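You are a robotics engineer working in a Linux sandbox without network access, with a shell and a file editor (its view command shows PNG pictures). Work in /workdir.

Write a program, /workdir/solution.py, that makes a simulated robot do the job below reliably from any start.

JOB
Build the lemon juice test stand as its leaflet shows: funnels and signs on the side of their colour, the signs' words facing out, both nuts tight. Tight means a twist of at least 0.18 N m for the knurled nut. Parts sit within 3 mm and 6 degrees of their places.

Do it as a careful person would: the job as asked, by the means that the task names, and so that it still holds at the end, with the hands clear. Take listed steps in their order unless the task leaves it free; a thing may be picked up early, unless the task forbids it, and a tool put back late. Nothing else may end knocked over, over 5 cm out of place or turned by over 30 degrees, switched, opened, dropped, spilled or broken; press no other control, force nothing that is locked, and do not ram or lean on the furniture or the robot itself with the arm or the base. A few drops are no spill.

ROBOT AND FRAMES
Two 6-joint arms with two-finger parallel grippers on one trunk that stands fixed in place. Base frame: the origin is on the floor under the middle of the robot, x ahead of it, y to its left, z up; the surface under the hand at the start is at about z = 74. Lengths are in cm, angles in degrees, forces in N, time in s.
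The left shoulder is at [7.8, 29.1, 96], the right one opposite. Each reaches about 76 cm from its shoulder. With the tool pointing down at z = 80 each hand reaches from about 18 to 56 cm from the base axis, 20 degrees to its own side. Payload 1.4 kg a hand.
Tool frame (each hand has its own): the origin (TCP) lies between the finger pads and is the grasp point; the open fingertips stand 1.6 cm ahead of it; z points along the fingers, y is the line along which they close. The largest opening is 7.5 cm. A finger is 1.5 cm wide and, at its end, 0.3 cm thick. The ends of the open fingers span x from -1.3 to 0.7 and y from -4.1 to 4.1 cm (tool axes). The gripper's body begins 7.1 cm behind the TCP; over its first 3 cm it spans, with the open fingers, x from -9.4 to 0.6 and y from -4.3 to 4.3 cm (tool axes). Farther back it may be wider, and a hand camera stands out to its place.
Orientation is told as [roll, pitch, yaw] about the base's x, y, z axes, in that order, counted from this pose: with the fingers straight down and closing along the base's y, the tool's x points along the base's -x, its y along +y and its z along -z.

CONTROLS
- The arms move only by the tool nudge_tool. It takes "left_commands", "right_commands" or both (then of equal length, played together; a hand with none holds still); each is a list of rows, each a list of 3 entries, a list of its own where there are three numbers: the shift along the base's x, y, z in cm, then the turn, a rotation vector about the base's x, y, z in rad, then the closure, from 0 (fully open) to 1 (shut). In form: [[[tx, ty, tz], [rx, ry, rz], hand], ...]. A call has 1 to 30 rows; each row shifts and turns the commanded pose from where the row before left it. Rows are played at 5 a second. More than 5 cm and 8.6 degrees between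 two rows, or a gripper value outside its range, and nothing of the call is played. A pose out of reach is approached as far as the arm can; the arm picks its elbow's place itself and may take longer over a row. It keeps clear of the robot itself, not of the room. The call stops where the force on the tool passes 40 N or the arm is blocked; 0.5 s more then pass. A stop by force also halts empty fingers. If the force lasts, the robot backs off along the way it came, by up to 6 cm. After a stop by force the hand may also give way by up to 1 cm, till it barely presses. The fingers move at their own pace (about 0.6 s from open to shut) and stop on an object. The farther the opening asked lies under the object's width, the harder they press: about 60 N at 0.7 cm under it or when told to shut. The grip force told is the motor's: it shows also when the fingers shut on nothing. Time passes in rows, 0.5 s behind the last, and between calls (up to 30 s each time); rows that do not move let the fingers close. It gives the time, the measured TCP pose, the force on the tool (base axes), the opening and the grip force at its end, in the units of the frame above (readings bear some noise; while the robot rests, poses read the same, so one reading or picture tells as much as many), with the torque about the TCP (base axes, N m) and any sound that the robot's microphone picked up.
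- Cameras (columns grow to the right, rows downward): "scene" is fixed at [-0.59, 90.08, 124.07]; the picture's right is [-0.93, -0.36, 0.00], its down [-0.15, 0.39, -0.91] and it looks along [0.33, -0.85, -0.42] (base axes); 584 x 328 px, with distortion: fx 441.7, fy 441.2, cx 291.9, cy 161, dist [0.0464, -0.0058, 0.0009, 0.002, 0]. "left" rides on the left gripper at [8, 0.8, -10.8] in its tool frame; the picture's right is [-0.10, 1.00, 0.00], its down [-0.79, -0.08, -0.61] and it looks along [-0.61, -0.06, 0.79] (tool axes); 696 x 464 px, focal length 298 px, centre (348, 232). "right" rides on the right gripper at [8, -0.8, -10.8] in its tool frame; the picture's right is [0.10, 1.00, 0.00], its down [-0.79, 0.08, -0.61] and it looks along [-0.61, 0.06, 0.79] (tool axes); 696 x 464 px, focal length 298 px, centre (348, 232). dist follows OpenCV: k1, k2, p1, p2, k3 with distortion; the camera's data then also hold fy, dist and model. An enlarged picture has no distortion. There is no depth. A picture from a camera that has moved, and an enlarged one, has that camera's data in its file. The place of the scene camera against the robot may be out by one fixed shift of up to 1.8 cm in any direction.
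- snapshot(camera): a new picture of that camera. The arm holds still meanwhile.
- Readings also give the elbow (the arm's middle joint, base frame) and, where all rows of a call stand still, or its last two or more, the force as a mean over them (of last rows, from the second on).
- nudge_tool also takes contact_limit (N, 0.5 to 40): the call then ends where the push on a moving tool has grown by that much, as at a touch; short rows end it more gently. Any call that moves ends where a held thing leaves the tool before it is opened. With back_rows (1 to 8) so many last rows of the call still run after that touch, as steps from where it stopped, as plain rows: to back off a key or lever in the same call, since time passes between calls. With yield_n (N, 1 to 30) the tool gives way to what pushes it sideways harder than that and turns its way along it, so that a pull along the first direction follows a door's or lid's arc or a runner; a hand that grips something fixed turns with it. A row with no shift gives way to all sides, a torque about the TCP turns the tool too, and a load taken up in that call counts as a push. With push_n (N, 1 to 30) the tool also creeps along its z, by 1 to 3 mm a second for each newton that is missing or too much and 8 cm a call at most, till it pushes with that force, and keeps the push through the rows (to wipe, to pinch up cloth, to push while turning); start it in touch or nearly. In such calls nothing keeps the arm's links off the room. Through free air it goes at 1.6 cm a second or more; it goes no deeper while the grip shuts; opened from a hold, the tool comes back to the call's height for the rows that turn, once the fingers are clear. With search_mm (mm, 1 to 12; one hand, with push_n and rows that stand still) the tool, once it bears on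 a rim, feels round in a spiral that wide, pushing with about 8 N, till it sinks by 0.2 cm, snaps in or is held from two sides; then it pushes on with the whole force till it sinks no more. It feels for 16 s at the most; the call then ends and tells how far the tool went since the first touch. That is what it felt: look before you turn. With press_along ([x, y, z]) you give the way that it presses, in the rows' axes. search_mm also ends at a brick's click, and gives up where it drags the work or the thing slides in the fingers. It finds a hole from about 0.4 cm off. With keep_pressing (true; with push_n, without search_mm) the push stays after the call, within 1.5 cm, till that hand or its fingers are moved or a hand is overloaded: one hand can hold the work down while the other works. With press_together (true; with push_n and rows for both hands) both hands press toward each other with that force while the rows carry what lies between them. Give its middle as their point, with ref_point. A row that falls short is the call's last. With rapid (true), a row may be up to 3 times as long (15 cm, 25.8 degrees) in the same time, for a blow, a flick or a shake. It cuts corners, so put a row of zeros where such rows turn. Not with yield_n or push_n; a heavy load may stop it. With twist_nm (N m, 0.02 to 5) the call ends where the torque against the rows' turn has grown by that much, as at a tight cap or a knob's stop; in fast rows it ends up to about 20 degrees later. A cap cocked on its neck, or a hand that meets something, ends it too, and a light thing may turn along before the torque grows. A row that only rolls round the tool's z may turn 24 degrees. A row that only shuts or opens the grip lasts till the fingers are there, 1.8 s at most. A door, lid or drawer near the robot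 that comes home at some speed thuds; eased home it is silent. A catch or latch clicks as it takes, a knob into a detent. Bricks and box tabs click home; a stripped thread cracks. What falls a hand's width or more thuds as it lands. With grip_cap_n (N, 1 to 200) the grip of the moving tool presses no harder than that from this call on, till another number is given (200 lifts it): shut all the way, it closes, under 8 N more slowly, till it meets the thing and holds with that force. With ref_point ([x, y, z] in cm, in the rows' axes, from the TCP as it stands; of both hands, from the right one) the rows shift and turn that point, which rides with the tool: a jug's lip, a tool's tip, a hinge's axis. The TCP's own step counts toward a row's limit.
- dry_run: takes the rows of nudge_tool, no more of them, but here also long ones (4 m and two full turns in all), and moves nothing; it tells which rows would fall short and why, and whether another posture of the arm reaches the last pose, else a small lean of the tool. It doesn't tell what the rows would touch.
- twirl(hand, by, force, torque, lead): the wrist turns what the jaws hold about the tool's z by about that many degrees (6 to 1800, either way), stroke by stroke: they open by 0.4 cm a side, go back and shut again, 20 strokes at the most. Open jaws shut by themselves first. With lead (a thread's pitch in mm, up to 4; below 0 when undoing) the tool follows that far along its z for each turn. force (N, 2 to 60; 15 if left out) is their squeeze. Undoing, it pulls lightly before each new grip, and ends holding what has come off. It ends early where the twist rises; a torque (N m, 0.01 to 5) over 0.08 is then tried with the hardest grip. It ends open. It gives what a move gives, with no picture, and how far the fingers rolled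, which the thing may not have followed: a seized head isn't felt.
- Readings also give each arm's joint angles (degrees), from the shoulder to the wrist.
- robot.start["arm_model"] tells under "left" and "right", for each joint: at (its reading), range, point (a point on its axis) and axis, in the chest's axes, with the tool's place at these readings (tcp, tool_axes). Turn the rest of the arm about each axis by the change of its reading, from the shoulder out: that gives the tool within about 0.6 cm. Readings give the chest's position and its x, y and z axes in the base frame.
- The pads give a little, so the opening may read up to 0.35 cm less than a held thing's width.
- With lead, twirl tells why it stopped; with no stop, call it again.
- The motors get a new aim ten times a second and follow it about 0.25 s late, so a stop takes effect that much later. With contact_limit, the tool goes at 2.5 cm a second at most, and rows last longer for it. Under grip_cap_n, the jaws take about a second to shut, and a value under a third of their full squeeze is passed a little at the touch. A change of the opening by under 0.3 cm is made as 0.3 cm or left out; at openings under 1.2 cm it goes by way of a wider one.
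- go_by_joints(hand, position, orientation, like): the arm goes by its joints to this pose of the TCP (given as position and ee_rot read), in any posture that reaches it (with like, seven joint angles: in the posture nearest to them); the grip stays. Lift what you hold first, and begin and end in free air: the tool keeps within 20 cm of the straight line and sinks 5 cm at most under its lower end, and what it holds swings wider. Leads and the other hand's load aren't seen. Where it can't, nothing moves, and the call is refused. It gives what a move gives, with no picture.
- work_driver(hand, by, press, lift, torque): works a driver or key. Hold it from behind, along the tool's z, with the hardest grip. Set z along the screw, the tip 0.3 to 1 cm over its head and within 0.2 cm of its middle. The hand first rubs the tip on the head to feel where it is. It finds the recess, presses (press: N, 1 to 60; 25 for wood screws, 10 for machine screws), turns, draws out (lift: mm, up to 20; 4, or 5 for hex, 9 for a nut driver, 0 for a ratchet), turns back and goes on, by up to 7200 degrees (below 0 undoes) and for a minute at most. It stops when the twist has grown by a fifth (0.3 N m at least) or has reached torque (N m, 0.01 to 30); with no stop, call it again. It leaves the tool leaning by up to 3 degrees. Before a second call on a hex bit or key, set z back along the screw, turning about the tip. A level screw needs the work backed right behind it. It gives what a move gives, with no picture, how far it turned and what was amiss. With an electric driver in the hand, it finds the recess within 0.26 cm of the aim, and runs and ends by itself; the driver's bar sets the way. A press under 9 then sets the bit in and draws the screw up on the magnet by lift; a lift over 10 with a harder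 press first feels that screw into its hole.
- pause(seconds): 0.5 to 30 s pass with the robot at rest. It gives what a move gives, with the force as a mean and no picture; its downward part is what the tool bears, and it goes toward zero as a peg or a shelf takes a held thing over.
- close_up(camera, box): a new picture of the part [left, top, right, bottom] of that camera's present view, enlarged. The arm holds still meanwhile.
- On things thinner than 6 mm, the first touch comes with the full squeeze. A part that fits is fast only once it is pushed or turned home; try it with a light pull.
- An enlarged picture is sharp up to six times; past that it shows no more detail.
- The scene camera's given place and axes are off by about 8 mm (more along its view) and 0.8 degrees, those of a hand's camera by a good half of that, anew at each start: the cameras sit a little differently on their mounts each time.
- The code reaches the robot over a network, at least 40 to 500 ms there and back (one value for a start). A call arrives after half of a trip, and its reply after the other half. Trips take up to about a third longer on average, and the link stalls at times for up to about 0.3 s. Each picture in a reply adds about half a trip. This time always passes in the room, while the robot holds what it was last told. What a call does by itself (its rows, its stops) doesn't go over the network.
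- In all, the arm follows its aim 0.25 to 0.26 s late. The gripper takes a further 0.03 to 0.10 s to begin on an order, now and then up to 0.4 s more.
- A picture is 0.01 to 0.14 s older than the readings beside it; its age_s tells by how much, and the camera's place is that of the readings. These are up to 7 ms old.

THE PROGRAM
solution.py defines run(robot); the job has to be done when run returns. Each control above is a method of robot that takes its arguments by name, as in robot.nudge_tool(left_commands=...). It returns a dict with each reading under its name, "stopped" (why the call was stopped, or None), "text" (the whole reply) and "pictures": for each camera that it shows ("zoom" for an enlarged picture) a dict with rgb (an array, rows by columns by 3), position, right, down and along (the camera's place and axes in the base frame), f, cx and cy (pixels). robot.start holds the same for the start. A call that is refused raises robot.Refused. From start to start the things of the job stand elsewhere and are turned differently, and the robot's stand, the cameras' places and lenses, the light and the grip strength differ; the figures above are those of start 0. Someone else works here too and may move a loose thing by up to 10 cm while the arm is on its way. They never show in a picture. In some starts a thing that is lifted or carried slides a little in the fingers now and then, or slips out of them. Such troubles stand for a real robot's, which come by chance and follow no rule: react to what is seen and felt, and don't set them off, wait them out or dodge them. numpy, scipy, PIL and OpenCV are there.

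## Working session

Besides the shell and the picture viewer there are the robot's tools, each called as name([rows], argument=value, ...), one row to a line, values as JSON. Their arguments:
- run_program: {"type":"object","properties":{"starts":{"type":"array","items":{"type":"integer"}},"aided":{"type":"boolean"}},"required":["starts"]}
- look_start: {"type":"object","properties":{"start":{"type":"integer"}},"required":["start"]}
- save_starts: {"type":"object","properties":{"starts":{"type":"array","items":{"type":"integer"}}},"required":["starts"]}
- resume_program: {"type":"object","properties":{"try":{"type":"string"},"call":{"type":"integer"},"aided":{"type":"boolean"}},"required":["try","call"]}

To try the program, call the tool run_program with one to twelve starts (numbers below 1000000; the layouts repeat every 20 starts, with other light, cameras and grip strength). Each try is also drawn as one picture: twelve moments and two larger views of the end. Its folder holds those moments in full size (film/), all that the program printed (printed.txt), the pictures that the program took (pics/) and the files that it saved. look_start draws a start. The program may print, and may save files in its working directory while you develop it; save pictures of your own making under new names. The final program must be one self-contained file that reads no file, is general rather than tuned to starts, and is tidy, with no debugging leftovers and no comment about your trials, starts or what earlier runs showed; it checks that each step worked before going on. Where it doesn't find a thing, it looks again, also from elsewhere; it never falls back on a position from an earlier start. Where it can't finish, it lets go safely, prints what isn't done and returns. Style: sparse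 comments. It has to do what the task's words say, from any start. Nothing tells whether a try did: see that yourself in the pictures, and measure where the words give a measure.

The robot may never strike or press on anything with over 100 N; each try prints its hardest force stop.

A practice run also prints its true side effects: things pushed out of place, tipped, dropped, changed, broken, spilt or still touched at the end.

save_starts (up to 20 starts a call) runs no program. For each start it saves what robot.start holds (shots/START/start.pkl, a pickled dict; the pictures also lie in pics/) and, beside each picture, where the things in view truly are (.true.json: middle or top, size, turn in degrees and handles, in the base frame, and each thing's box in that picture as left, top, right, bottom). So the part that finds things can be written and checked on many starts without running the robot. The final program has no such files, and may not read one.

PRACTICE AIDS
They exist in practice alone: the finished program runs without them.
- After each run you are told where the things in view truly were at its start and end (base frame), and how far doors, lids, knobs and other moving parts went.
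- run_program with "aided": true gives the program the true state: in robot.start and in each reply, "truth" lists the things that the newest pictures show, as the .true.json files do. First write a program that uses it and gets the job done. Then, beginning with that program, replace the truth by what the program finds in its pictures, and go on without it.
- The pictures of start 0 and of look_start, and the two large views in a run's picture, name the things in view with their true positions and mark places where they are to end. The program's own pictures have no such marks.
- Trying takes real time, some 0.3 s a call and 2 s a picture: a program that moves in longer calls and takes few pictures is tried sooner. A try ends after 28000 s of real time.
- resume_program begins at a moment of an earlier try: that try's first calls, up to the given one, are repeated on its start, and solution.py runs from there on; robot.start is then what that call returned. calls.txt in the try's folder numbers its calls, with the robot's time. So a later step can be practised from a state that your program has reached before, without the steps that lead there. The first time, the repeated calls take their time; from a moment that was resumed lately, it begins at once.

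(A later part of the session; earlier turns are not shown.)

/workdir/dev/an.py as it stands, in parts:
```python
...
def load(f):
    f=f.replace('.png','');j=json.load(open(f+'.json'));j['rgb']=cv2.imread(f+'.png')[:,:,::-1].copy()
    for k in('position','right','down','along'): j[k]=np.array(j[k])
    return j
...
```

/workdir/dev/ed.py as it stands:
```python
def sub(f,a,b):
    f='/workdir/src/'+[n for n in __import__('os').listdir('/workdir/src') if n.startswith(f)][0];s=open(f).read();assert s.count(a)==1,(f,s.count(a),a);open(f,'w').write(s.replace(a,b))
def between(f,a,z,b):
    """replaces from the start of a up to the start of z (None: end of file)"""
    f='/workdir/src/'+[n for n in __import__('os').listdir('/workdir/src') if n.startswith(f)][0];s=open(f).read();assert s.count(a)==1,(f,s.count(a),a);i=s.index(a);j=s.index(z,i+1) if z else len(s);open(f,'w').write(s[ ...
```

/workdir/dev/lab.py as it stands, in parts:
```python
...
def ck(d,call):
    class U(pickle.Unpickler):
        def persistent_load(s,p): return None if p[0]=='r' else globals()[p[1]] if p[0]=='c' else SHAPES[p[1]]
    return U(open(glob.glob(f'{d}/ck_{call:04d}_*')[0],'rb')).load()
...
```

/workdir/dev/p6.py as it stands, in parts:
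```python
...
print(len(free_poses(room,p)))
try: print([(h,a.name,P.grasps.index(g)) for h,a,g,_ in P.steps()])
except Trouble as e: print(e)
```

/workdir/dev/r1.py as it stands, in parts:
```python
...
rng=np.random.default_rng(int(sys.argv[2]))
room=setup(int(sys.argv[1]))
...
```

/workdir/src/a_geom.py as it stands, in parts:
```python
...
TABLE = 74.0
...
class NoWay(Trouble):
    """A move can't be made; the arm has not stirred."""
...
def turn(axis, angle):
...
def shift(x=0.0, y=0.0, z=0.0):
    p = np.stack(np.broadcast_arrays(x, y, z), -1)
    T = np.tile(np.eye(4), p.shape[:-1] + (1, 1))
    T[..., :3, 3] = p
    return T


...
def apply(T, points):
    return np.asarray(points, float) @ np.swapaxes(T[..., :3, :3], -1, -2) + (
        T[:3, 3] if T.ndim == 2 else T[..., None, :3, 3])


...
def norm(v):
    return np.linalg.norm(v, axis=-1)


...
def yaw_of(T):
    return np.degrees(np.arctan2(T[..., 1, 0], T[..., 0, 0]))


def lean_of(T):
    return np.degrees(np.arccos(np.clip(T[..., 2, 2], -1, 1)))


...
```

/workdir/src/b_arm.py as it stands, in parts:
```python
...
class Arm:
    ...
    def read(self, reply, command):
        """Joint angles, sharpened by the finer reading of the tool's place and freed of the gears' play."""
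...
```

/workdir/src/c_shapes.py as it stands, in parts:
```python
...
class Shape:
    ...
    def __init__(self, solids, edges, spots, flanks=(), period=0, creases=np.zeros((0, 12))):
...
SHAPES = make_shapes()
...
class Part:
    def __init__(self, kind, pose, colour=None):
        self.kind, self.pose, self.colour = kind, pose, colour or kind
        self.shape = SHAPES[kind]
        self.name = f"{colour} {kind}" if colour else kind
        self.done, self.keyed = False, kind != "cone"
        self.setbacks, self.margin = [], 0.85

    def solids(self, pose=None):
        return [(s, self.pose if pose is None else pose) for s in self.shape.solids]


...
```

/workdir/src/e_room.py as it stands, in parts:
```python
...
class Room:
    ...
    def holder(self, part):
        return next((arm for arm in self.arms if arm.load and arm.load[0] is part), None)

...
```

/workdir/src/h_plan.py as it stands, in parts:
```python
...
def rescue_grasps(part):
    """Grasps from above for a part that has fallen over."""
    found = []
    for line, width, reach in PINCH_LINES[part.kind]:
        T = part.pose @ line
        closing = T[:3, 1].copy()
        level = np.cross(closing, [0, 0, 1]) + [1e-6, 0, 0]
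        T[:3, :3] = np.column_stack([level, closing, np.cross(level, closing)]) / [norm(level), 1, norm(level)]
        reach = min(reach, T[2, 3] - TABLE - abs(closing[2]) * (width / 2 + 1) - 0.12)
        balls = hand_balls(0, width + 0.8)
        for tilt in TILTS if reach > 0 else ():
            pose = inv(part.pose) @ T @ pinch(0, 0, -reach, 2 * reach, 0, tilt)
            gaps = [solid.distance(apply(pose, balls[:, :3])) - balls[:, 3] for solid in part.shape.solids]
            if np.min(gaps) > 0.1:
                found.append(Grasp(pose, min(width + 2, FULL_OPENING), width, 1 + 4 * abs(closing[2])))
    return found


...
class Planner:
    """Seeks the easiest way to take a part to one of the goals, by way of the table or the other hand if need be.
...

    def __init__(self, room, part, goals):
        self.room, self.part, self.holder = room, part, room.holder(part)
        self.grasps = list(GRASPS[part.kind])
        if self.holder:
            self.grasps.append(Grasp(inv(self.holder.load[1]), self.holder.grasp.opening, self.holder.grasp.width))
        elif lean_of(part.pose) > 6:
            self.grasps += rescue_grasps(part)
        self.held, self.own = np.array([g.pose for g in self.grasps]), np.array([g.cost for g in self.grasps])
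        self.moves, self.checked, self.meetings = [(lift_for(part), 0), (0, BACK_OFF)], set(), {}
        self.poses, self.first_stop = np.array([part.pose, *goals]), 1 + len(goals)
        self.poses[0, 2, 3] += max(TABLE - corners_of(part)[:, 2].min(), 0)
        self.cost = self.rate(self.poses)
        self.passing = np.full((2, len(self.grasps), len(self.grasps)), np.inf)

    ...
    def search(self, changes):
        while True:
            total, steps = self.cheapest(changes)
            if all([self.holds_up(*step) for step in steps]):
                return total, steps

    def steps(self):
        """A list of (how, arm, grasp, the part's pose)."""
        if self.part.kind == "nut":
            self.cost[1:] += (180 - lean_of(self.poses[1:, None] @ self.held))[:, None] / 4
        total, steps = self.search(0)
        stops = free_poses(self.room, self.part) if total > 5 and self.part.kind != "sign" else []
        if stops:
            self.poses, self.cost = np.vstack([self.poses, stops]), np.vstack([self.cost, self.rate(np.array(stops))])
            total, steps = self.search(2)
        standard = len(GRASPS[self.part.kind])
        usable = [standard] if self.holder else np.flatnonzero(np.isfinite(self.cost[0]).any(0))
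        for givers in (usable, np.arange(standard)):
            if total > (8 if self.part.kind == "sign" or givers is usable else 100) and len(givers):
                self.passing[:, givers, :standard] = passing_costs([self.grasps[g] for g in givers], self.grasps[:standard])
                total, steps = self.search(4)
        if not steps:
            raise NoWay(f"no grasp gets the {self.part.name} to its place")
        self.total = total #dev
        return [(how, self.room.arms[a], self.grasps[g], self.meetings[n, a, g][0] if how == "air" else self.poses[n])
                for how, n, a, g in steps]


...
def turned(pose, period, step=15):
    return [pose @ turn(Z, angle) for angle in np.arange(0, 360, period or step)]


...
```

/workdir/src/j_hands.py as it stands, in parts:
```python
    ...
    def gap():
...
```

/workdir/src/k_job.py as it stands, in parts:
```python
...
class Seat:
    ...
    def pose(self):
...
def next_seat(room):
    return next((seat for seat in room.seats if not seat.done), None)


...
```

run_program(starts=[156,157,158,159,160,161,162,163], aided=true)

```text
start 156: the program ran to its end; ended at 1885 s after 894 calls; force stops 0; side effects: none; picture: runs/052_start156/film.png
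truly, at the start (base frame, cm): marble slab middle [49.2, 11.6, 75.1], turned -87.0 degrees; funnel bridge middle [32.5, 11.2, 74.6], turned -88.0 degrees; square post middle [50.5, 40.8, 81.4], turned -91.0 degrees; test glass middle [22.4, 17.8, 77.8], turned 78.0 degrees; blue sign middle [44.6, 32.9, 77.7], turned -91.0 degrees; blue funnel middle [57.2, -27.9, 76.7], turned 72.0 degrees; pip sieve middle [34.6, -16.1, 75.6], turned 25.0 degrees; reamer cone middle [22.7, 3.8, 76.7], turned 164.0 degrees; square post middle [50.4, 33.6, 81.4], turned -91.0 degrees; test glass middle [37.6, 37.9, 77.8], turned 58.0 degrees; red sign middle [44.7, 41.7, 77.7], turned -91.0 degrees; red funnel middle [51.1, -12.1, 76.7], turned -99.0 degrees; pip sieve middle [34.7, -30.5, 75.6], turned 97.0 degrees; reamer cone middle [24.2, -19.1, 76.7], turned 15.0 degrees; knurled nut middle [28.9, 51.6, 74.8], turned -150.0 degrees; knurled nut middle [56.4, 40.4, 74.8], turned -71.0 degrees
truly, at the end (base frame, cm): marble slab middle [49.2, 11.6, 75.1], turned -87.0 degrees; funnel bridge middle [50.2, 11.7, 87.0], turned -87.0 degrees; square post middle [49.6, 24.1, 81.6], turned -89.0 degrees; test glass middle [50.4, 6.5, 79.3], turned 171.0 degrees; blue sign middle [44.5, 22.1, 77.5], turned -87.0 degrees; blue funnel middle [49.0, 16.8, 87.9], turned -87.0 degrees; pip sieve middle [50.5, 6.6, 91.2], turned 92.0 degrees; reamer cone middle [50.6, 6.6, 92.7], turned 92.0 degrees; square post middle [50.9, -0.8, 81.6], turned -89.0 degrees; test glass middle [49.9, 16.9, 79.3], turned 31.0 degrees; red sign middle [45.6, 0.6, 77.5], turned -87.0 degrees; red funnel middle [49.6, 6.5, 87.9], turned -88.0 degrees; pip sieve middle [49.8, 16.9, 91.2], turned -178.0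 degrees; reamer cone middle [49.8, 16.9, 92.7], turned 92.0 degrees; knurled nut middle [49.6, 24.1, 88.4], turned 46.0 degrees; knurled nut middle [50.9, -0.8, 88.4], turned -86.0 degrees
truly, parts that move: right fridge door turns from 0 (shut) to 100 (open) degrees: 0 at the start, 0 to 0 on the way, 0 at the end
The stand is built.

start 157: the program ran to its end; ended at 1900 s after 958 calls; force stops 0; side effects: none; picture: runs/052_start157/film.png
truly, at the start (base frame, cm): marble slab middle [51.7, -1.5, 75.1], turned -95.0 degrees; funnel bridge middle [33.4, -1.1, 74.6], turned 76.0 degrees; square post middle [53.3, 29.4, 81.4], turned -94.0 degrees; test glass middle [57.8, 41.5, 77.8], turned 97.0 degrees; blue sign middle [46.9, 21.8, 77.7], turned -94.0 degrees; blue funnel middle [57.2, -36.8, 76.7], turned -97.0 degrees; pip sieve middle [40.0, -26.0, 75.6], turned -72.0 degrees; reamer cone middle [29.6, -21.2, 76.7], turned -116.0 degrees; square post middle [52.8, 22.2, 81.4], turned -94.0 degrees; test glass middle [30.6, 31.3, 77.8], turned -173.0 degrees; red sign middle [47.6, 30.6, 77.7], turned -94.0 degrees; red funnel middle [55.6, -23.9, 76.7], turned -106.0 degrees; pip sieve middle [41.4, -43.9, 75.6], turned -159.0 degrees; reamer cone middle [55.2, -48.5, 76.7], turned 119.0 degrees; knurled nut middle [41.0, 17.3, 74.8], turned 141.0 degrees; knurled nut middle [63.9, 39.2, 74.8], turned 81.0 degrees
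truly, at the end (base frame, cm): marble slab middle [51.7, -1.5, 75.1], turned -95.0 degrees; funnel bridge middle [52.7, -1.7, 87.0], turned 85.0 degrees; square post middle [53.8, 10.8, 81.6], turned -97.0 degrees; test glass middle [53.1, 3.6, 79.3], turned 62.0 degrees; blue sign middle [48.5, 9.5, 77.5], turned -95.0 degrees; blue funnel middle [52.2, 3.6, 87.9], turned -95.0 degrees; pip sieve middle [52.1, -6.7, 91.2], turned -5.0 degrees; reamer cone middle [52.1, -6.7, 92.7], turned -95.0 degrees; square post middle [51.7, -14.0, 81.6], turned 173.0 degrees; test glass middle [52.3, -6.8, 79.3], turned 92.0 degrees; red sign middle [46.6, -12.0, 77.5], turned -95.0 degrees; red funnel middle [51.2, -6.7, 87.9], turned -94.0 degrees; pip sieve middle [53.1, 3.5, 91.2], turned 175.0 degrees; reamer cone middle [53.1, 3.5, 92.7], turned 175.0 degrees; knurled nut middle [51.7, -14.0, 88.4], turned 61.0 degrees; knurled nut middle [53.8, 10.8, 88.4], turned 10.0 degrees
The stand is built.

start 158: the program ran to its end; ended at 1778 s after 865 calls; force stops 0; side effects: none; picture: runs/052_start158/film.png
truly, at the start (base frame, cm): marble slab middle [48.4, 1.6, 75.1], turned -91.0 degrees; funnel bridge middle [33.3, 3.9, 74.6], turned -97.0 degrees; square post middle [52.6, 32.9, 81.4], turned -93.0 degrees; test glass middle [28.0, 22.7, 77.8], turned 75.0 degrees; blue sign middle [46.3, 25.3, 77.7], turned -93.0 degrees; blue funnel middle [64.9, -39.6, 76.7], turned -104.0 degrees; pip sieve middle [38.1, -22.4, 75.6], turned -90.0 degrees; reamer cone middle [46.0, -31.5, 76.7], turned 104.0 degrees; square post middle [52.2, 25.7, 81.4], turned -93.0 degrees; test glass middle [38.7, 22.8, 77.8], turned -106.0 degrees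; red sign middle [46.9, 34.1, 77.7], turned -93.0 degrees; red funnel middle [52.2, -19.4, 76.7], turned -89.0 degrees; pip sieve middle [41.3, -41.0, 75.6], turned 98.0 degrees; reamer cone middle [27.9, -15.6, 76.7], turned -140.0 degrees; knurled nut middle [29.9, 43.2, 74.8], turned 101.0 degrees; knurled nut middle [33.8, 33.2, 74.8], turned -10.0 degrees
truly, at the end (base frame, cm): marble slab middle [48.4, 1.6, 75.1], turned -91.0 degrees; funnel bridge middle [49.4, 1.5, 87.0], turned -91.0 degrees; square post middle [49.6, 14.0, 81.6], turned -93.0 degrees; test glass middle [49.4, 6.8, 79.3], turned 90.0 degrees; blue sign middle [44.4, 12.4, 77.5], turned -91.0 degrees; blue funnel middle [48.6, 6.8, 87.9], turned -92.0 degrees; pip sieve middle [49.4, -3.6, 91.2], turned -92.0 degrees; reamer cone middle [49.5, 6.9, 92.7], turned 178.0 degrees; square post middle [49.2, -10.9, 81.6], turned 177.0 degrees; test glass middle [49.3, -3.6, 79.3], turned -121.0 degrees; red sign middle [44.0, -9.1, 77.5], turned -91.0 degrees; red funnel middle [48.4, -3.6, 87.9], turned -90.0 degrees; pip sieve middle [49.5, 6.8, 91.2], turned 88.0 degrees; reamer cone middle [49.5, -3.5, 92.7], turned 179.0 degrees; knurled nut middle [49.6, 14.0, 88.4], turned -93.0 degrees; knurled nut middle [49.2, -10.9, 88.4], turned -105.0 degrees
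The stand is built.

start 159: the program ran to its end; ended at 2532 s after 1184 calls; force stops 0; side effects: none; picture: runs/052_start159/film.png
truly, at the start (base frame, cm): marble slab middle [54.9, 7.7, 75.1], turned -85.0 degrees; funnel bridge middle [43.1, 7.7, 74.6], turned -91.0 degrees; square post middle [61.0, 39.3, 81.4], turned -111.0 degrees; test glass middle [72.7, 42.4, 77.8], turned -79.0 degrees; blue sign middle [52.7, 33.9, 77.7], turned -111.0 degrees; blue funnel middle [64.9, -34.3, 76.7], turned 176.0 degrees; pip sieve middle [49.3, -15.6, 75.6], turned -96.0 degrees; reamer cone middle [38.4, -33.7, 76.7], turned 50.0 degrees; square post middle [58.4, 32.6, 81.4], turned -111.0 degrees; test glass middle [42.9, 43.0, 77.8], turned 63.0 degrees; red sign middle [55.9, 42.1, 77.7], turned -111.0 degrees; red funnel middle [61.6, -15.7, 76.7], turned -90.0 degrees; pip sieve middle [49.4, -31.5, 75.6], turned -80.0 degrees; reamer cone middle [36.3, -11.2, 76.7], turned 170.0 degrees; knurled nut middle [34.9, 4.0, 74.8], turned 48.0 degrees; knurled nut middle [34.0, 33.6, 74.8], turned -13.0 degrees
truly, at the end (base frame, cm): marble slab middle [54.9, 7.7, 75.1], turned -85.0 degrees; funnel bridge middle [55.8, 7.9, 87.0], turned -85.0 degrees; square post middle [54.8, 20.2, 81.6], turned -88.0 degrees; test glass middle [55.5, 12.9, 79.3], turned -46.0 degrees; blue sign middle [49.8, 18.0, 77.5], turned -85.0 degrees; blue funnel middle [54.5, 13.0, 87.9], turned -85.0 degrees; pip sieve middle [56.4, 2.7, 91.2], turned -86.0 degrees; reamer cone middle [55.6, 13.1, 92.7], turned -176.0 degrees; square post middle [57.0, -4.7, 81.6], turned -178.0 degrees; test glass middle [56.3, 2.6, 79.3], turned 21.0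 degrees; red sign middle [51.7, -3.4, 77.5], turned -86.0 degrees; red funnel middle [55.4, 2.6, 87.9], turned -84.0 degrees; pip sieve middle [55.5, 13.1, 91.2], turned -86.0 degrees; reamer cone middle [56.4, 2.8, 92.7], turned -176.0 degrees; knurled nut middle [57.0, -4.7, 88.4], turned -15.0 degrees; knurled nut middle [54.8, 20.2, 88.4], turned 55.0 degrees
The stand is built.

start 160: the program ran to its end; ended at 531 s after 319 calls; force stops 0; side effects: none; picture: runs/052_start160/film.png
truly, at the start (base frame, cm): marble slab middle [44.0, 4.0, 75.1], turned -101.0 degrees; funnel bridge middle [30.9, 4.5, 74.6], turned -90.0 degrees; square post middle [52.0, 36.6, 81.4], turned -79.0 degrees; test glass middle [27.8, 44.2, 77.8], turned -43.0 degrees; blue sign middle [47.8, 27.7, 77.7], turned -79.0 degrees; blue funnel middle [66.7, -37.2, 76.7], turned -74.0 degrees; pip sieve middle [36.3, -21.1, 75.6], turned 177.0 degrees; reamer cone middle [21.5, 0.7, 76.7], turned 163.0 degrees; square post middle [53.3, 29.5, 81.4], turned -79.0 degrees; test glass middle [27.2, 35.1, 77.8], turned 159.0 degrees; red sign middle [46.1, 36.3, 77.7], turned -79.0 degrees; red funnel middle [53.4, -21.8, 76.7], turned -118.0 degrees; pip sieve middle [30.1, -34.3, 75.6], turned -23.0 degrees; reamer cone middle [40.6, -33.1, 76.7], turned -130.0 degrees; knurled nut middle [35.6, 23.3, 74.8], turned -103.0 degrees; knurled nut middle [23.8, 7.9, 74.8], turned 1.0 degrees
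truly, at the end (base frame, cm): marble slab middle [44.0, 4.0, 75.1], turned -101.0 degrees; funnel bridge middle [28.7, 26.0, 74.6], turned -75.0 degrees; square post middle [47.3, 16.1, 81.6], turned -101.0 degrees; test glass middle [45.9, 8.9, 79.3], turned -99.0 degrees; blue sign middle [41.9, 15.3, 77.5], turned -101.0 degrees; blue funnel middle [66.7, -37.2, 76.7], turned -74.0 degrees; pip sieve middle [36.3, -21.1, 75.6], turned 177.0 degrees; reamer cone middle [24.5, -24.8, 76.7], turned -170.0 degrees; square post middle [42.6, -8.5, 81.6], turned -101.0 degrees; test glass middle [44.0, -1.2, 79.3], turned 119.0 degrees; red sign middle [37.9, -5.8, 77.5], turned -101.0 degrees; red funnel middle [53.4, -21.8, 76.7], turned -118.0 degrees; pip sieve middle [30.1, -34.3, 75.6], turned -23.0 degrees; reamer cone middle [40.6, -33.1, 76.7], turned -130.0 degrees; knurled nut middle [35.6, 23.3, 74.8], turned -103.0 degrees; knurled nut middle [23.8, 7.9, 74.8], turned 1.0 degrees
Stopped: no grasp gets the bridge to its place.
Not done: bridge, nut on the red side, nut on the blue side, funnel on the red side, funnel on the blue side, sieve on the red side, sieve on the blue side, cone on the red side, cone on the blue side

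start 161: the program ran to its end; ended at 1554 s after 813 calls; force stops 0; side effects: none; picture: runs/052_start161/film.png
truly, at the start (base frame, cm): marble slab middle [44.3, -4.1, 75.1], turned -87.0 degrees; funnel bridge middle [28.2, -7.0, 74.6], turned -89.0 degrees; square post middle [49.5, 25.7, 81.4], turned -102.0 degrees; test glass middle [56.4, -1.3, 77.8], turned 109.0 degrees; blue sign middle [42.1, 19.1, 77.7], turned -102.0 degrees; blue funnel middle [55.5, -44.3, 76.7], turned 89.0 degrees; pip sieve middle [38.8, -25.3, 75.6], turned -91.0 degrees; reamer cone middle [25.4, -30.7, 76.7], turned -48.0 degrees; square post middle [47.9, 18.7, 81.4], turned -102.0 degrees; test glass middle [48.9, 37.4, 77.8], turned -65.0 degrees; red sign middle [44.0, 27.7, 77.7], turned -102.0 degrees; red funnel middle [50.8, -26.5, 76.7], turned 85.0 degrees; pip sieve middle [41.3, -38.9, 75.6], turned -85.0 degrees; reamer cone middle [28.9, -43.0, 76.7], turned -43.0 degrees; knurled nut middle [55.3, 7.1, 74.8], turned 172.0 degrees; knurled nut middle [33.4, 12.8, 74.8], turned 47.0 degrees
truly, at the end (base frame, cm): marble slab middle [44.3, -4.1, 75.1], turned -87.0 degrees; funnel bridge middle [45.3, -4.1, 87.0], turned -87.0 degrees; square post middle [44.6, 8.4, 81.6], turned -89.0 degrees; test glass middle [45.6, -9.3, 79.3], turned 97.0 degrees; blue sign middle [39.6, 6.3, 77.5], turned -86.0 degrees; blue funnel middle [44.1, 1.0, 87.9], turned -87.0 degrees; pip sieve middle [45.6, -9.3, 91.2], turned -87.0 degrees; reamer cone middle [45.6, -9.3, 92.7], turned 3.0 degrees; square post middle [46.0, -16.5, 81.6], turned -179.0 degrees; test glass middle [44.9, 1.2, 79.3], turned -121.0 degrees; red sign middle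 [40.7, -15.1, 77.5], turned -86.0 degrees; red funnel middle [44.7, -9.3, 87.9], turned -87.0 degrees; pip sieve middle [45.0, 1.0, 91.2], turned -87.0 degrees; reamer cone middle [45.0, 0.9, 92.7], turned 93.0 degrees; knurled nut middle [46.0, -16.5, 88.4], turned -142.0 degrees; knurled nut middle [44.6, 8.4, 88.4], turned -21.0 degrees
The stand is built.

start 162: the program ran to its end; ended at 1592 s after 815 calls; force stops 0; side effects: none; picture: runs/052_start162/film.png
truly, at the start (base frame, cm): marble slab middle [47.9, 8.8, 75.1], turned -94.0 degrees; funnel bridge middle [32.6, 8.6, 74.6], turned -101.0 degrees; square post middle [49.1, 39.5, 81.4], turned -84.0 degrees; test glass middle [22.8, 22.5, 77.8], turned 170.0 degrees; blue sign middle [44.2, 30.9, 77.7], turned -84.0 degrees; blue funnel middle [63.2, -26.7, 76.7], turned 7.0 degrees; pip sieve middle [39.8, -14.0, 75.6], turned -93.0 degrees; reamer cone middle [29.7, -19.7, 76.7], turned 104.0 degrees; square post middle [49.9, 32.4, 81.4], turned -84.0 degrees; test glass middle [59.0, 50.7, 77.8], turned 119.0 degrees; red sign middle [43.3, 39.7, 77.7], turned -84.0 degrees; red funnel middle [51.6, -12.6, 76.7], turned -93.0 degrees; pip sieve middle [40.3, -30.6, 75.6], turned 64.0 degrees; reamer cone middle [26.3, -28.1, 76.7], turned -52.0 degrees; knurled nut middle [22.8, 14.8, 74.8], turned -20.0 degrees; knurled nut middle [30.7, 26.9, 74.8], turned -155.0 degrees
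truly, at the end (base frame, cm): marble slab middle [47.9, 8.8, 75.1], turned -94.0 degrees; funnel bridge middle [48.9, 8.7, 87.0], turned -94.0 degrees; square post middle [49.8, 21.1, 81.6], turned -96.0 degrees; test glass middle [48.6, 3.6, 79.3], turned -120.0 degrees; blue sign middle [44.3, 19.8, 77.5], turned -94.0 degrees; blue funnel middle [48.3, 13.9, 87.9], turned -94.0 degrees; pip sieve middle [48.5, 3.6, 91.2], turned -94.0 degrees; reamer cone middle [48.5, 3.7, 92.7], turned 87.0 degrees; square post middle [48.1, -3.7, 81.6], turned -96.0 degrees; test glass middle [49.2, 13.9, 79.3], turned 85.0 degrees; red sign middle [43.2, -1.7, 77.5], turned -94.0 degrees; red funnel middle [47.6, 3.6, 87.9], turned -93.0 degrees; pip sieve middle [49.3, 13.8, 91.2], turned 176.0 degrees; reamer cone middle [49.3, 13.8, 92.7], turned -4.0 degrees; knurled nut middle [48.1, -3.7, 88.4], turned -72.0 degrees; knurled nut middle [49.8, 21.1, 88.4], turned -129.0 degrees
The stand is built.

start 163: the program ran to its end; ended at 2088 s after 1062 calls; force stops 0; side effects: none; picture: runs/052_start163/film.png
truly, at the start (base frame, cm): marble slab middle [58.3, -2.9, 75.1], turned -76.0 degrees; funnel bridge middle [38.9, -14.5, 74.6], turned -91.0 degrees; square post middle [62.1, 32.5, 81.4], turned -74.0 degrees; test glass middle [36.4, 6.2, 77.8], turned 34.0 degrees; blue sign middle [58.7, 23.2, 77.7], turned -74.0 degrees; blue funnel middle [63.3, -38.7, 76.7], turned -70.0 degrees; pip sieve middle [48.3, -27.5, 75.6], turned -89.0 degrees; reamer cone middle [38.7, -35.2, 76.7], turned -153.0 degrees; square post middle [64.1, 25.5, 81.4], turned -74.0 degrees; test glass middle [43.0, 16.4, 77.8], turned 123.0 degrees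; red sign middle [56.3, 31.7, 77.7], turned -74.0 degrees; red funnel middle [60.0, -25.2, 76.7], turned -87.0 degrees; pip sieve middle [49.4, -47.3, 75.6], turned 26.0 degrees; reamer cone middle [35.6, -44.3, 76.7], turned 27.0 degrees; knurled nut middle [46.4, 27.3, 74.8], turned 107.0 degrees; knurled nut middle [36.8, 34.8, 74.8], turned -94.0 degrees
truly, at the end (base frame, cm): marble slab middle [58.3, -2.9, 75.1], turned -76.0 degrees; funnel bridge middle [59.2, -2.6, 87.0], turned -76.0 degrees; square post middle [56.2, 9.5, 81.6], turned -78.0 degrees; test glass middle [60.6, -7.7, 79.3], turned 3.0 degrees; blue sign middle [51.5, 6.6, 77.5], turned -75.0 degrees; blue funnel middle [57.1, 2.3, 87.9], turned -76.0 degrees; pip sieve middle [60.7, -7.6, 91.2], turned -76.0 degrees; reamer cone middle [60.7, -7.6, 92.7], turned -75.0 degrees; square post middle [62.4, -14.7, 81.6], turned -168.0 degrees; test glass middle [58.0, 2.4, 79.3], turned 122.0 degrees; red sign middle [56.9, -14.3, 77.5], turned -76.0 degrees; red funnel middle [59.7, -7.9, 87.9], turned -75.0 degrees; pip sieve middle [58.1, 2.6, 91.2], turned 103.0 degrees; reamer cone middle [58.1, 2.6, 92.7], turned 104.0 degrees; knurled nut middle [56.2, 9.5, 88.4], turned -159.0 degrees; post holder middle [60.5, 28.3, 75.2], turned -74.0 degrees
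The stand is built.
```

```bash
cd /workdir && grep -an "^CK\|TROUBLE\|AHEAD\|DROP\|found again\|^[0-9.]* [0-9]* \(bridge\|cone\|nut\)" runs/052_start160/say.txt | tail -14 | cut -c1-260; tail -14 runs/052_start160/say.txt | cut -c1-200; python3 - <<'E'
import pickle
L=pickle.load(open('runs/052_start163/log.pkl','rb'))
n=0
for c in range(len(L)-1,0,-1):
    T=L[c][2].get('truth')
    if T and sum('nut' in t['name'] for t in T)==2:
        print(c,len(L),[t for t in T if 'nut' in t['name']]);break
E
```

```text
28:86.9 47 bridge [('pick', 'left', 0, [29.51,  4.48])), ('seat', 'left', 0, [28., 17.]))]
37:128.6 62 bridge [('seat', 'left', 1, [28., 17.]))]
42:AHEAD cone [20.14  0.62]
43:140.8 70 cone [('pick', 'right', 30, [20.14,  0.62])), ('seat', 'right', 30, [ 23.5, -25. ]))]
50:163.3 80 cone [('seat', 'right', 29, [ 23.5, -25. ]))]
94:CK 133 sign1 235.0 197 35
123:CK 162 sign-1 270.7 220 37
149:CK 197 glass1 318.2 249 40
175:CK 234 glass-1 367.6 279 43
202:CK 269 post1 413.4 307 45
229:CK 303 post-1 457.5 334 47
230:457.5 304 bridge [('pick', 'left', 0, [28.08, 17.09])), ('table', 'left', 0, [29.5, 29. ])), ('pick', 'left', 7, [29.5, 29. ])), ('seat', 'left', 7, [43.73,  3.8 ]))]
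232:    TROUBLE the bridge is not where it was
365:    found again bridge 1.36 [27.17 26.05 74.37] 0
    build(room)
    ~~~~~^^^^^^
  File "solution.py", line 2523, in build
    fill(room, seat)
    ~~~~^^^^^^^^^^^^
  File "solution.py", line 2484, in fill
    if step_on(room, part, goals, seat):
       ~~~~~~~^^^^^^^^^^^^^^^^^^^^^^^^^
  File "solution.py", line 2394, in step_on
    steps = Planner(room, part, goals).steps()
  File "solution.py", line 1681, in steps
    raise NoWay(f"no grasp gets the {self.part.name} to its place")
<run_path>.NoWay: no grasp gets the bridge to its place

1062 1063 [{'name': 'knurled nut', 'centre': [62.4, -14.7, 88.4], 'size': [2.6, 2.6, 1.6], 'yaw': 14.0, 'tilt': 0, 'foot_top_z': [87.6, 89.2]}, {'name': 'knurled nut', 'centre': [56.2, 9.5, 88.4], 'size': [2.6, 2.6, 1.6], 'yaw': -159.0, 'tilt': 0, 'foot_top_z': [87.6, 89.2]}]
```

View /workdir/runs/052_start160/film.png

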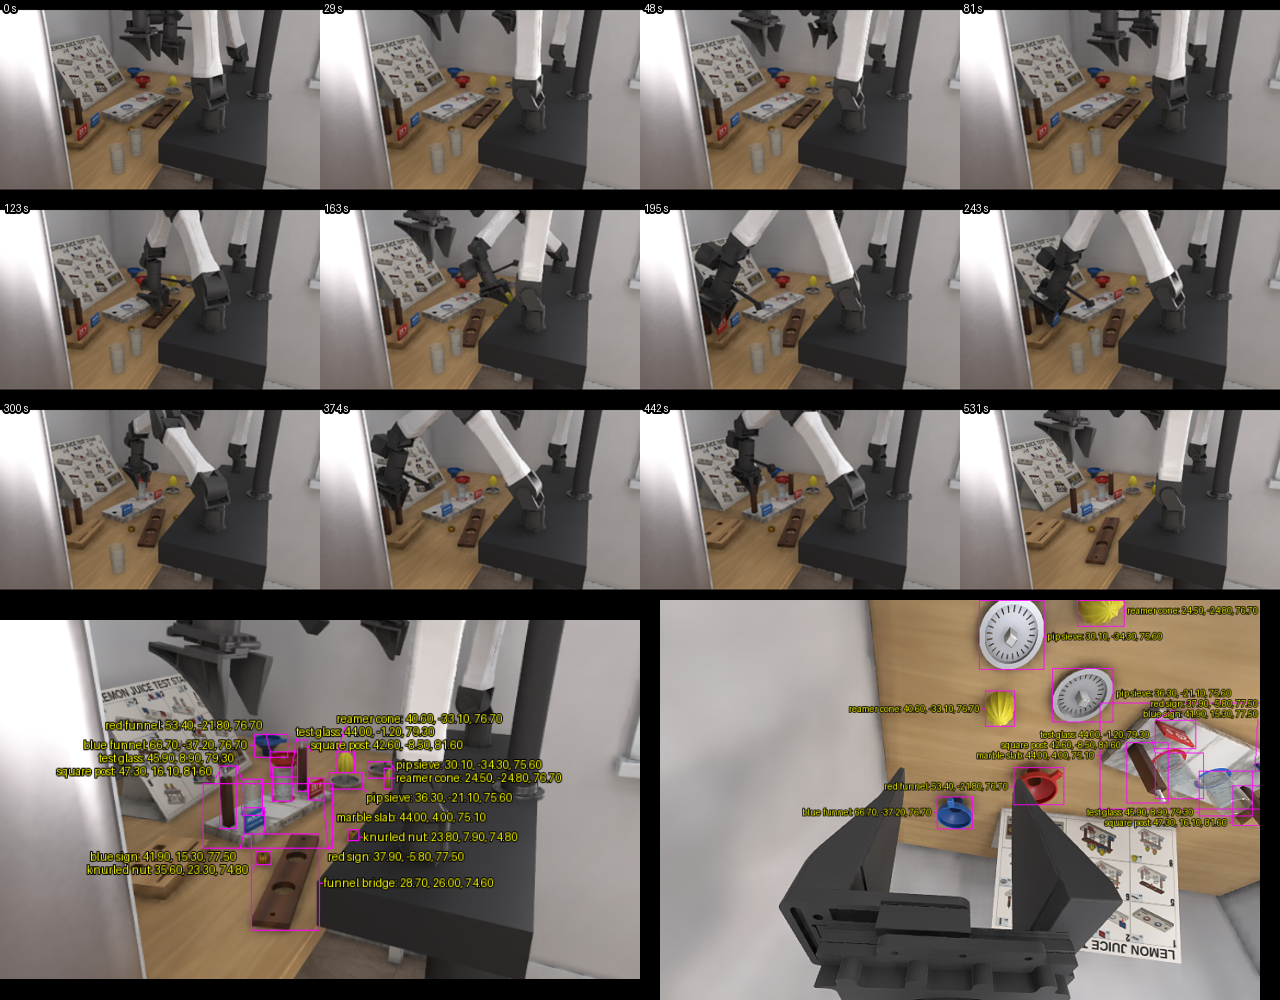

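```bash
cd /workdir && cat src/e_room.py && sed -e 's/^T=seat.pose();p=\(.*\)$/T=seat.pose();p=\1\nif len(sys.argv)>3: p.pose=standing(*map(float,sys.argv[3:5]),p.pose[2,3],float(sys.argv[5]))/' dev/p6.py > dev/p6b.py && python3 dev/p6b.py 52:160 303 27.17 26.05 -75
```

```text
# ---------------------------------------------------------------- keeping clear of things

BODY = [(block((-30, 16.6), (-42, 42), (60, 88)), np.eye(4)), (drum((4, 60), (4, 140)), np.eye(4))]
BODY += [(drum((6.5, 60), (6.5, 100)), shift(6, y)) for y in (-30, 30)]
LINK_SIZES = [5.5, 4.4, 4.0, 4.0, 4.0, 4.0, 4.2, 4.6, 4.5]
TIP_ALLOWANCE = 0.8
TRAVEL_GAP = 2.5


def walls(right, left):
    return [(block((-40, 130), ys, (60, 170)), np.eye(4)) for ys in ((right - 30, right), (left, left + 30))]


class Room:
    """What is known to stand where, and ways for an arm through it."""

    def __init__(self, robot):
        self.robot = robot
        self.arms = left, right = [Arm(robot, "left"), Arm(robot, "right")]
        left.mate, right.mate = right, left
        self.parts = []
        self.walls = walls(-43, 43)
        self.fixtures = [(block((18, 100), (-70, 70), (60, 89)), np.eye(4))]

    def holder(self, part):
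        return next((arm for arm in self.arms if arm.load and arm.load[0] is part), None)

    def solids(self, without=()):
        return [s for p in self.parts if p not in without and not self.holder(p) for s in p.solids()]

    @staticmethod
    def balls(arm, q, opening, load=None):
        elbow, pitch, wrist, tool = (shift(*arm.errors[6:9]) @ T for T in chain(arm.side, q + arm.errors[:6]))
        hand = hand_balls(arm.side, opening)
        centres = [elbow[:, None, :3, 3], apply(pitch, grid([0], [0], np.linspace(0, -23, 5))),
                   apply(wrist, [[0, 0, 0], [-7.2, 0, 0]]), apply(elbow, [[0, 0, -8]]), apply(tool, hand[:, :3])]
        radii = [LINK_SIZES, hand[:, 3] - TIP_ALLOWANCE * hand[:, 4]]
        if load:
            part, held = load
            centres.append(apply(tool @ held, part.shape.skin))
            radii.append(np.zeros(len(part.shape.skin)))
        return np.concatenate(centres, 1), np.concatenate(radii)

    def gaps(self, arm, q, opening, load=None, without=(), partner=False):
        """For each posture the gap to each thing, counted up to 4 cm."""
        centres, radii = self.balls(arm, np.atleast_2d(q), opening, load)
        found = [(centres[..., 2] - TABLE - radii).min(1)]
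        for solid, T in self.solids(without) + self.fixtures + self.walls + BODY:
            found.append((solid.gap(T, centres, radii + 4) - radii).min(1))
        if partner:
            mate = arm.mate
            there, sizes = self.balls(mate, mate.q[None], mate.opening, mate.load)
            mine, theirs = (np.flatnonzero((r > 1.6) | (np.arange(len(r)) % 3 == 0)) for r in (radii, sizes))
            found.append((norm(centres[:, mine, None] - there[0, theirs]) - radii[mine, None] - sizes[theirs]).min((1, 2)) - 2)
        return np.minimum(np.stack(found, 1), 4)

    def clearance(self, *posture, **options):
        return self.gaps(*posture, **options).min(1)

    @staticmethod
    def waypoints(arm, ends):
        """Postures to go by: above the ends, drawn back as far as reach demands; high over the table; round the ends."""
        above, rng = [], np.random.default_rng(1)
        for q, height in itertools.product(ends, (3, 6, 10, 15, 21)):
            ways = arm.joints(standing(0, 0, height, q[0]) @ shift(-np.arange(0, 20, 2)) @ turn(Z, -q[0]) @ arm.tool_at(q))
            above += list(ways[leeway(ways) > 1][:1])
        places = shift(*rng.uniform([24, -10, 94], [46, 42, 112], (200, 3)).T * [[1], [arm.side], [1]])
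        high = arm.joints(places @ pointing(rng.uniform(-60, 60, 200), rng.uniform(0, 45, 200)))
        steps = rng.normal(size=(80, 6)) * [4, 4, 4, 8, 8, 12] + [0, 0, 5, 0, 0, 0]
        round_ends = [np.vstack([moved(T, steps), T @ shift(z=-np.arange(2, 14, 3))]) for T in arm.tool_at(ends)]
        return np.reshape(above, (-1, 6)), high, arm.joints(np.vstack(round_ends))

    def route(self, arm, goal):
        """The shortest chain of joint moves that keeps clear; near its ends it may be as close to things as they are."""
        ends = np.array([arm.q, goal])
        close = self.gaps(arm, ends, arm.opening, arm.load, partner=True)
        close = np.minimum(close, np.maximum(close.min(1, keepdims=True), 0.8))

        def free(q):
            away = norm(arm.tool_at(q)[:, None, :3, 3] - arm.tool_at(ends)[:, :3, 3])
            need = np.minimum((close + widening * away[..., None]).min(1), TRAVEL_GAP) - 0.3
            return (self.gaps(arm, q, arm.opening, arm.load, partner=True) > need).all(1)

        def blocked(a, b):
            q = np.linspace(nodes[a], nodes[b], int(np.abs(nodes[b] - nodes[a]).max() / 2) + 2)
            return not (free(q[::4]).all() and free(q).all())

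        groups = self.waypoints(arm, ends)
        for count, widening in ((1, 0.2), (1, 0.08), (3, 0.08)):
            nodes = np.vstack(groups[:count])
            nodes = nodes[leeway(nodes) > 1]
            nodes = np.vstack([ends, nodes[free(nodes)] if len(nodes) else nodes])
            lengths, passed = np.abs(nodes[:, None] - nodes).max(-1) + 3, set()
            for _ in range(1500):
                following, path = dijkstra(lengths, indices=1, return_predecessors=True)[1], [0]
                while following[path[-1]] >= 0:
                    path.append(following[path[-1]])
                if len(path) < 2:
                    break
                for a, b in set(zip(path, path[1:])) - passed:
                    if blocked(a, b):
                        lengths[a, b] = lengths[b, a] = np.inf
                        break
                    passed.add((a, b))
                else:
                    return nodes[path[1:]]
        raise NoWay("no free way for the arm")

    def travel(self, arm, goal):
        if not np.isfinite(goal).all():
            raise NoWay("a pose is out of reach")
        if np.abs(goal - arm.q).max() > 0.5:
            reply = arm.follow(self.route(arm, goal), 2.4 if arm.load else 3.0)
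            if reply["stopped"] or norm(step_to(arm.tool, arm.tool_at(goal)) * [1, 1, 1, 0.3, 0.3, 0.3]) > 3:
                raise Trouble(reply["stopped"] or "the arm did not get there")

    def park(self, arm):
        postures = np.array([[swing * arm.side, -5, 92, 80, 0, swing * arm.side] for swing in (16, 8, 0)], float)
        goal = postures[np.argmax(self.clearance(arm, postures, arm.opening) > TRAVEL_GAP)]
        if np.abs(goal - arm.q).max() > 4:
            self.travel(arm, goal)

    def look(self, arm, points=None):
        """A picture; with points, an enlarged one of the region they span."""
        hands = [s for a in self.arms for s in hand_solids(a.tool, a.width)]
        box = None
        if points is not None:
            seen = apply(inv(arm.tool @ arm.camera_mount()), points)
            uv = seen[:, :2] / np.maximum(seen[:, 2:], 1) * 298 + [348, 232]
            half = np.clip((np.ptp(uv, axis=0) / [1.5, 1]).max() / 2 + 12, 42, 232) * np.array([1.5, 1])
            middle = np.clip((uv.min(0) + uv.max(0)) / 2, half, [696, 464] - half)
            if half[1] < 200:
                box = [int(round(v)) for v in (*(middle - half), *(middle + half))]
        if box is None:
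            return View(self.robot.snapshot(camera=arm.name)["pictures"][arm.name], arm, hands)
        return View(self.robot.close_up(camera=arm.name, box=box)["pictures"]["zoom"], arm, hands)

    def viewpoints(self, arm, point, distances, count=1500, tilts=(-8, 48), partner=False):
        """Free postures whose camera has the point in the clear upper part of its picture."""
        rng = np.random.default_rng(0)
        bearing = np.degrees(np.arctan2(point[1] - 30 * arm.side, point[0] - 6))
        R = pointing(bearing + rng.uniform(-65, 65, count), rng.uniform(*tilts, count))
        R = R @ turn(X, rng.uniform(-15, 15, count))
        ray = turn(Y, rng.uniform(-14, 14, count)) @ turn(X, rng.uniform(17, 25, count))
        seen = (R @ arm.camera_mount() @ ray @ shift(z=rng.uniform(*distances, count)))[:, :3, 3]
        q = arm.joints(shift(*(point - seen).T) @ R)
        q = q[(leeway(q) > 3) & (np.abs(q[:, 0]) < 85) & (q[:, 1] > -40)]
        return q[self.clearance(arm, q, arm.opening, arm.load, partner=partner) > TRAVEL_GAP] if len(q) else q


(np.float64(18.0), np.float64(89.0), np.float64(-53.5), np.float64(56.5)) [('slab', [43.0, 4.0], -101), ('bridge', [27.0, 26.0], -75), ('red funnel', [53.0, -22.0], -117), ('blue funnel', [66.0, -37.0], -75), ('cone', [40.0, -33.0], -9), ('cone', [23.0, -25.0], 40), ('rack', [48.0, 33.0], -79), ('red sign', [37.0, -6.0], -100), ('blue sign', [41.0, 15.0], -100), ('post', [46.0, 16.0], -101), ('post', [42.0, -9.0], -99), ('sieve', [29.0, -34.0], 0), ('sieve', [35.0, -21.0], 0), ('nut', [34.0, 23.0], 0), ('nut', [22.0, 8.0], 0), ('glass', [45.0, 9.0], -56), ('glass', [43.0, -1.0], -41)]
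0 left 0 0 0.1 inf 0.26 0 body 71
0 left 1 7 0.2 inf -1.34 0 body 71
0 left 2 14 0.3 inf -2.57 0 body 71
0 left 3 21 0.5 inf -3.65 0 body 71
0 left 4 28 0.9 inf -4.56 0 body 71
0 left 5 35 2.7 inf -6.0 2 body 71
0 right 6 42 5.9 inf -7.94 2 body 71
0 right 7 49 2.7 inf -8.55 2 body 71
0 right 8 56 2.9 inf -8.88 2 body 71
0 right 9 63 3.3 inf -8.91 2 body 71
1 left 1 7 0.6 0.6 4.0 0 slab 9
1 left 2 14 0.4 0.4 4.0 0 slab 9
1 left 3 21 0.4 0.4 4.0 0 slab 9
1 left 4 28 0.6 0.6 4.0 0 slab 9
1 left 5 35 0.7 0.7 4.0 0 slab 9
1 left 6 42 1.0 1.0 4.0 0 slab 9
1 left 7 49 1.3 1.3 4.0 0 slab 71
1 left 8 56 1.6 1.6 4.0 0 slab 71
1 left 9 63 2.0 2.0 4.0 0 slab 71
1 right 3 21 1.6 1.6 4.0 0 slab 9
1 right 4 28 1.0 1.0 4.0 0 slab 9
1 right 5 35 1.2 1.2 4.0 0 slab 9
1 right 6 42 1.4 1.4 4.0 0 slab 9
1 right 7 49 1.8 1.8 4.0 0 slab 71
1 right 8 56 2.2 2.2 4.0 0 slab 71
1 right 9 63 2.7 2.7 4.0 0 slab 71
2 left 11 7 0.6 0.6 4.0 0 slab 9
2 left 12 14 0.4 0.4 4.0 0 slab 9
2 left 13 21 0.4 0.4 4.0 0 slab 9
2 left 14 28 0.6 0.6 4.0 0 slab 9
2 left 15 35 0.7 0.7 4.0 0 slab 9
2 left 16 42 1.0 1.0 4.0 0 slab 9
2 left 17 49 1.3 1.3 4.0 0 slab 71
2 left 18 56 1.6 1.6 4.0 0 slab 71
2 left 19 63 2.0 2.0 4.0 0 slab 71
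2 right 13 21 1.6 1.6 4.0 0 slab 9
2 right 14 28 1.0 1.0 4.0 0 slab 9
2 right 15 35 1.2 1.2 4.0 0 slab 9
2 right 16 42 1.4 1.4 4.0 0 slab 9
2 right 17 49 1.8 1.8 4.0 0 slab 71
2 right 18 56 2.2 2.2 4.0 0 slab 71
2 right 19 63 2.7 2.7 4.0 0 slab 71
44
no grasp gets the bridge to its place
```

```bash
cd /workdir && cat dev/r1.py; cat > dev/r2.py <<'E'
# moved-upright Monte Carlo: r2.py HALF SEED N
exec(open('/workdir/dev/lab.py').read())
say=lambda *a:None
half,seed,N=map(int,sys.argv[1:4]);rng=np.random.default_rng(seed)
runs={}
for d in sorted(glob.glob('/workdir/runs/05[02]_start*')+glob.glob('/workdir/runs/049_start*')):
    if glob.glob(d+'/ck_*cone1*'): runs[int(d.split('start')[1])%20]=d
def plan(room,p,goals):
    for margin in (.85,.4):
        p.margin=margin
        try: Planner(room,p,goals).steps();return 'ok' if margin>.5 else 'tight'
        except NoWay: pass
        if margin>.5:
            parts=room.parts;loose=sorted([q for q in parts if q is not p and not q.done and q.kind not in('slab','rack','sign')],key=lambda q:norm(q.pose[:2,3]-p.pose[:2,3]))
            room.parts=[q for q in parts if q not in loose[:4]]
            try: Planner(room,p,goals).steps();return 'way'
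            except NoWay: pass
            finally: room.parts=parts
    return 'NOWAY'
for lay,d in sorted(runs.items()):
    if lay%2!=half: continue
    res=collections.Counter()
    for f in sorted(glob.glob(d+'/ck_*')):
        c=int(f.split('ck_')[1][:4]);room=ck(d,c);seat=next_seat(room)
        if not seat or seat.kind in('sign','post') or (len(sys.argv)>4 and seat.kind not in sys.argv[4:]): continue
        for q in room.parts: q.shape=SHAPES[q.kind]
        T=seat.pose();p=min([p for p in room.parts if (p.kind,p.colour)==(seat.kind,seat.colour) and not p.done],key=lambda p:norm(p.pose[:2,3]-T[:2,3]));P0=p.pose
        for k in range(N):
            for _ in range(200):
                a,r=rng.uniform(0,6.28),rng.uniform(4,10);P=shift(r*np.cos(a),r*np.sin(a))@P0@turn(Z,rng.uniform(-20,20));S=apply(P,p.shape.skin)
                if S[:,0].min()>room.table[0]+1 and room.table[2]+1<S[:,1].min() and S[:,1].max()<room.table[3]-1 and min(s.gap(U,S,3).min() for s,U in room.solids([p])+room.fixtures)>1: break
            else: continue
            p.pose=P;r=plan(room,p,turned(T,30 if p.kind=='cone' else p.shape.period));res[r]+=1
            if r in('NOWAY',): print(lay,d[-12:],c,p.name,P[:2,3],round(yaw_of(P)),r,flush=True)
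    print('lay',lay,dict(res),flush=True)
E
(OMP_NUM_THREADS=1 timeout 560 python3 dev/r2.py 0 0 3 > v/r0.txt 2>&1 &) ; OMP_NUM_THREADS=1 timeout 560 python3 dev/r2.py 1 0 3 > v/r1.txt 2>&1; sleep 3; cat v/r0.txt v/r1.txt
```

```text
exec(open('/tmp/t5.py').read().split("if __name__")[0])
rng=np.random.default_rng(int(sys.argv[2]))
room=setup(int(sys.argv[1]))
for kind,leans in dict(sign=(90,),glass=(87.5,180),post=(90,),nut=(90,180),funnel=(58,180),sieve=(154,),cone=(110,),bridge=(90,)).items():
    p=[p for p in room.parts if p.kind==kind][0];old=p.pose;F=free_poses(room,p,4) or free_poses(room,p)
    for lean in leans:
      for rep in range(3):
        T=F[rng.integers(len(F))]@turn(Z,rng.uniform(0,360)*(kind!='bridge'))@shift(z=3)@turn(X,lean)@turn(Z,rng.uniform(0,360)*(kind in('funnel','sieve','cone')))@inv(p.shape.middle);p.pose=shift(z=TABLE-corners_of(p,T)[:,2].min())@T
        t=time.time();seat=[s for s in room.seats if s.kind==kind][0]
        goals=turned(seat.pose(),p.shape.period) if kind in('sign','glass','post','bridge') else F[:72]
        try:
            P=Planner(room,p,goals);pl=P.steps()
            print(kind,lean,p.pose[:2,3],len(P.grasps)-len(GRASPS[kind]),f'{P.total:.1f} {time.time()-t:.0f}s '+' '.join(f'{h[0]}{a.name[0].upper()}{180-lean_of(g.pose):.0f}/{180-lean_of(P_@g.pose):.0f}' for h,a,g,P_ in pl),flush=True)
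        except Trouble as e: print(kind,lean,p.pose[:2,3],len(P.grasps)-len(GRASPS[kind]),'!!!',f'{time.time()-t:.0f}s',flush=True)
    p.pose=old
lay 0 {'ok': 33}
lay 2 {'ok': 33}
lay 4 {'ok': 33}
lay 6 {'ok': 33}
8 049_start128 208 glass [82.31 32.91] -4 NOWAY
8 049_start128 903 cone [ 75.19 -30.91] -11 NOWAY
8 049_start128 903 cone [ 77.16 -24.54] -19 NOWAY
8 049_start128 903 cone [ 78.9  -24.36] -14 NOWAY
lay 8 {'ok': 28, 'NOWAY': 4, 'way': 1}
lay 10 {'ok': 33}
lay 12 {'ok': 33}
14 050_start134 800 cone [51.11 -0.71] 8 NOWAY
lay 14 {'ok': 31, 'tight': 1, 'NOWAY': 1}
lay 16 {'ok': 33}
lay 18 {'ok': 33}
1 052_start161 252 bridge [26.2  -2.96] 88 NOWAY
lay 1 {'ok': 31, 'NOWAY': 1, 'tight': 1}
lay 3 {'ok': 33}
lay 5 {'ok': 33}
```

```bash
cd /workdir && python3 - <<'E'
exec(open('/workdir/dev/ed.py').read())
sub('h_','''        elif lean_of(part.pose) > 6:
            self.grasps += rescue_grasps(part)''','''        elif lean_of(part.pose) > 6 or anyhow:
            self.grasps += rescue_grasps(part)''')
sub('h_','''    def __init__(self, room, part, goals):
        self.room, self.part, self.holder = room, part, room.holder(part)''','''    def __init__(self, room, part, goals, anyhow=False):
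        self.room, self.part, self.holder = room, part, room.holder(part)''')
sub('h_','''        total, steps = self.search(0)
''','''        if self.part.kind == "bridge":
            # Held from its end, the bridge would hide a stud.
            self.cost[1:] += np.where((self.poses[1:, 2, 3:] > TABLE + 1) & (np.abs(self.held[:, X, Y]) < 0.9), np.inf, 0)[:, None]
        total, steps = self.search(0)
''')
sub('h_','''        if not steps:
            raise NoWay(f"no grasp gets the {self.part.name} to its place")
''','''        if not steps and len(self.grasps) == standard and rescue_grasps(self.part):
            return Planner(self.room, self.part, self.poses[1:self.first_stop], anyhow=True).steps()
        if not steps:
            raise NoWay(f"no grasp gets the {self.part.name} to its place")
''')
sub('h_','"""Grasps from above for a part that has fallen over."""','"""Grasps from above for a part that has fallen over or lies awkwardly."""')
E
python3 dev/p6b.py 52:160 303 27.17 26.05 -75 | tail -1 | cut -c1-300; sed -i 's/^try: print(\[(h,a.name,P.grasps.index(g)) for h,a,g,_ in P.steps()\])/try: print([(h,a.name,round(180-lean_of(g.pose)),round(g.pose[0,1],1),T[:2,3]) for h,a,g,T in P.steps()])/' dev/p6b.py; python3 dev/p6b.py 52:160 303 27.17 26.05 -75 | tail -1;  python3 dev/p6b.py 52:161 252 26.2 -2.96 88 | tail -1
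(OMP_NUM_THREADS=1 timeout 500 python3 dev/r2.py 0 1 12 bridge > v/r0.txt 2>&1 &) ; OMP_NUM_THREADS=1 timeout 500 python3 dev/r2.py 1 1 12 bridge > v/r1.txt 2>&1; sleep 3; cat v/r0.txt v/r1.txt
```

```text
44
[('pick', 'left', 0, np.float64(0.0), array([27.17, 26.05])), ('table', 'left', 0, np.float64(0.0), array([34., 44.])), ('pick', 'left', 14, np.float64(-1.0), array([34., 44.])), ('seat', 'left', 14, np.float64(-1.0), array([43.73,  3.8 ]))]
[('pick', 'left', 0, np.float64(-0.0), array([26.2 , -2.96])), ('table', 'left', 0, np.float64(-0.0), array([34. , 29.5])), ('pick', 'left', 28, np.float64(-1.0), array([34. , 29.5])), ('seat', 'left', 28, np.float64(-1.0), array([46.16, -4.33]))]
lay 0 {'ok': 12}
lay 2 {'ok': 12}
lay 4 {'ok': 12}
lay 6 {'ok': 12}
lay 8 {'ok': 12}
lay 10 {'ok': 12}
lay 12 {'ok': 12}
lay 14 {'ok': 12}
lay 1 {'ok': 12}
lay 3 {'ok': 12}
lay 5 {'ok': 12}
lay 7 {'ok': 12}
lay 9 {'ok': 12}
lay 11 {'ok': 12}
lay 13 {'ok': 12}
lay 15 {'ok': 12}
lay 17 {'ok': 12}
lay 19 {'ok': 12}Traceback (most recent call last):
  File "/workdir/dev/p6b.py", line 21, in <module>
    try: print([(h,a.name,P.grasps.index(g)) for h,a,g,_ in P.steps()])
                          ~~~~~~~~~~~~~~^^^
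ValueError: <__main__.Grasp object at 0x7fc4ae08b850> is not in list
```

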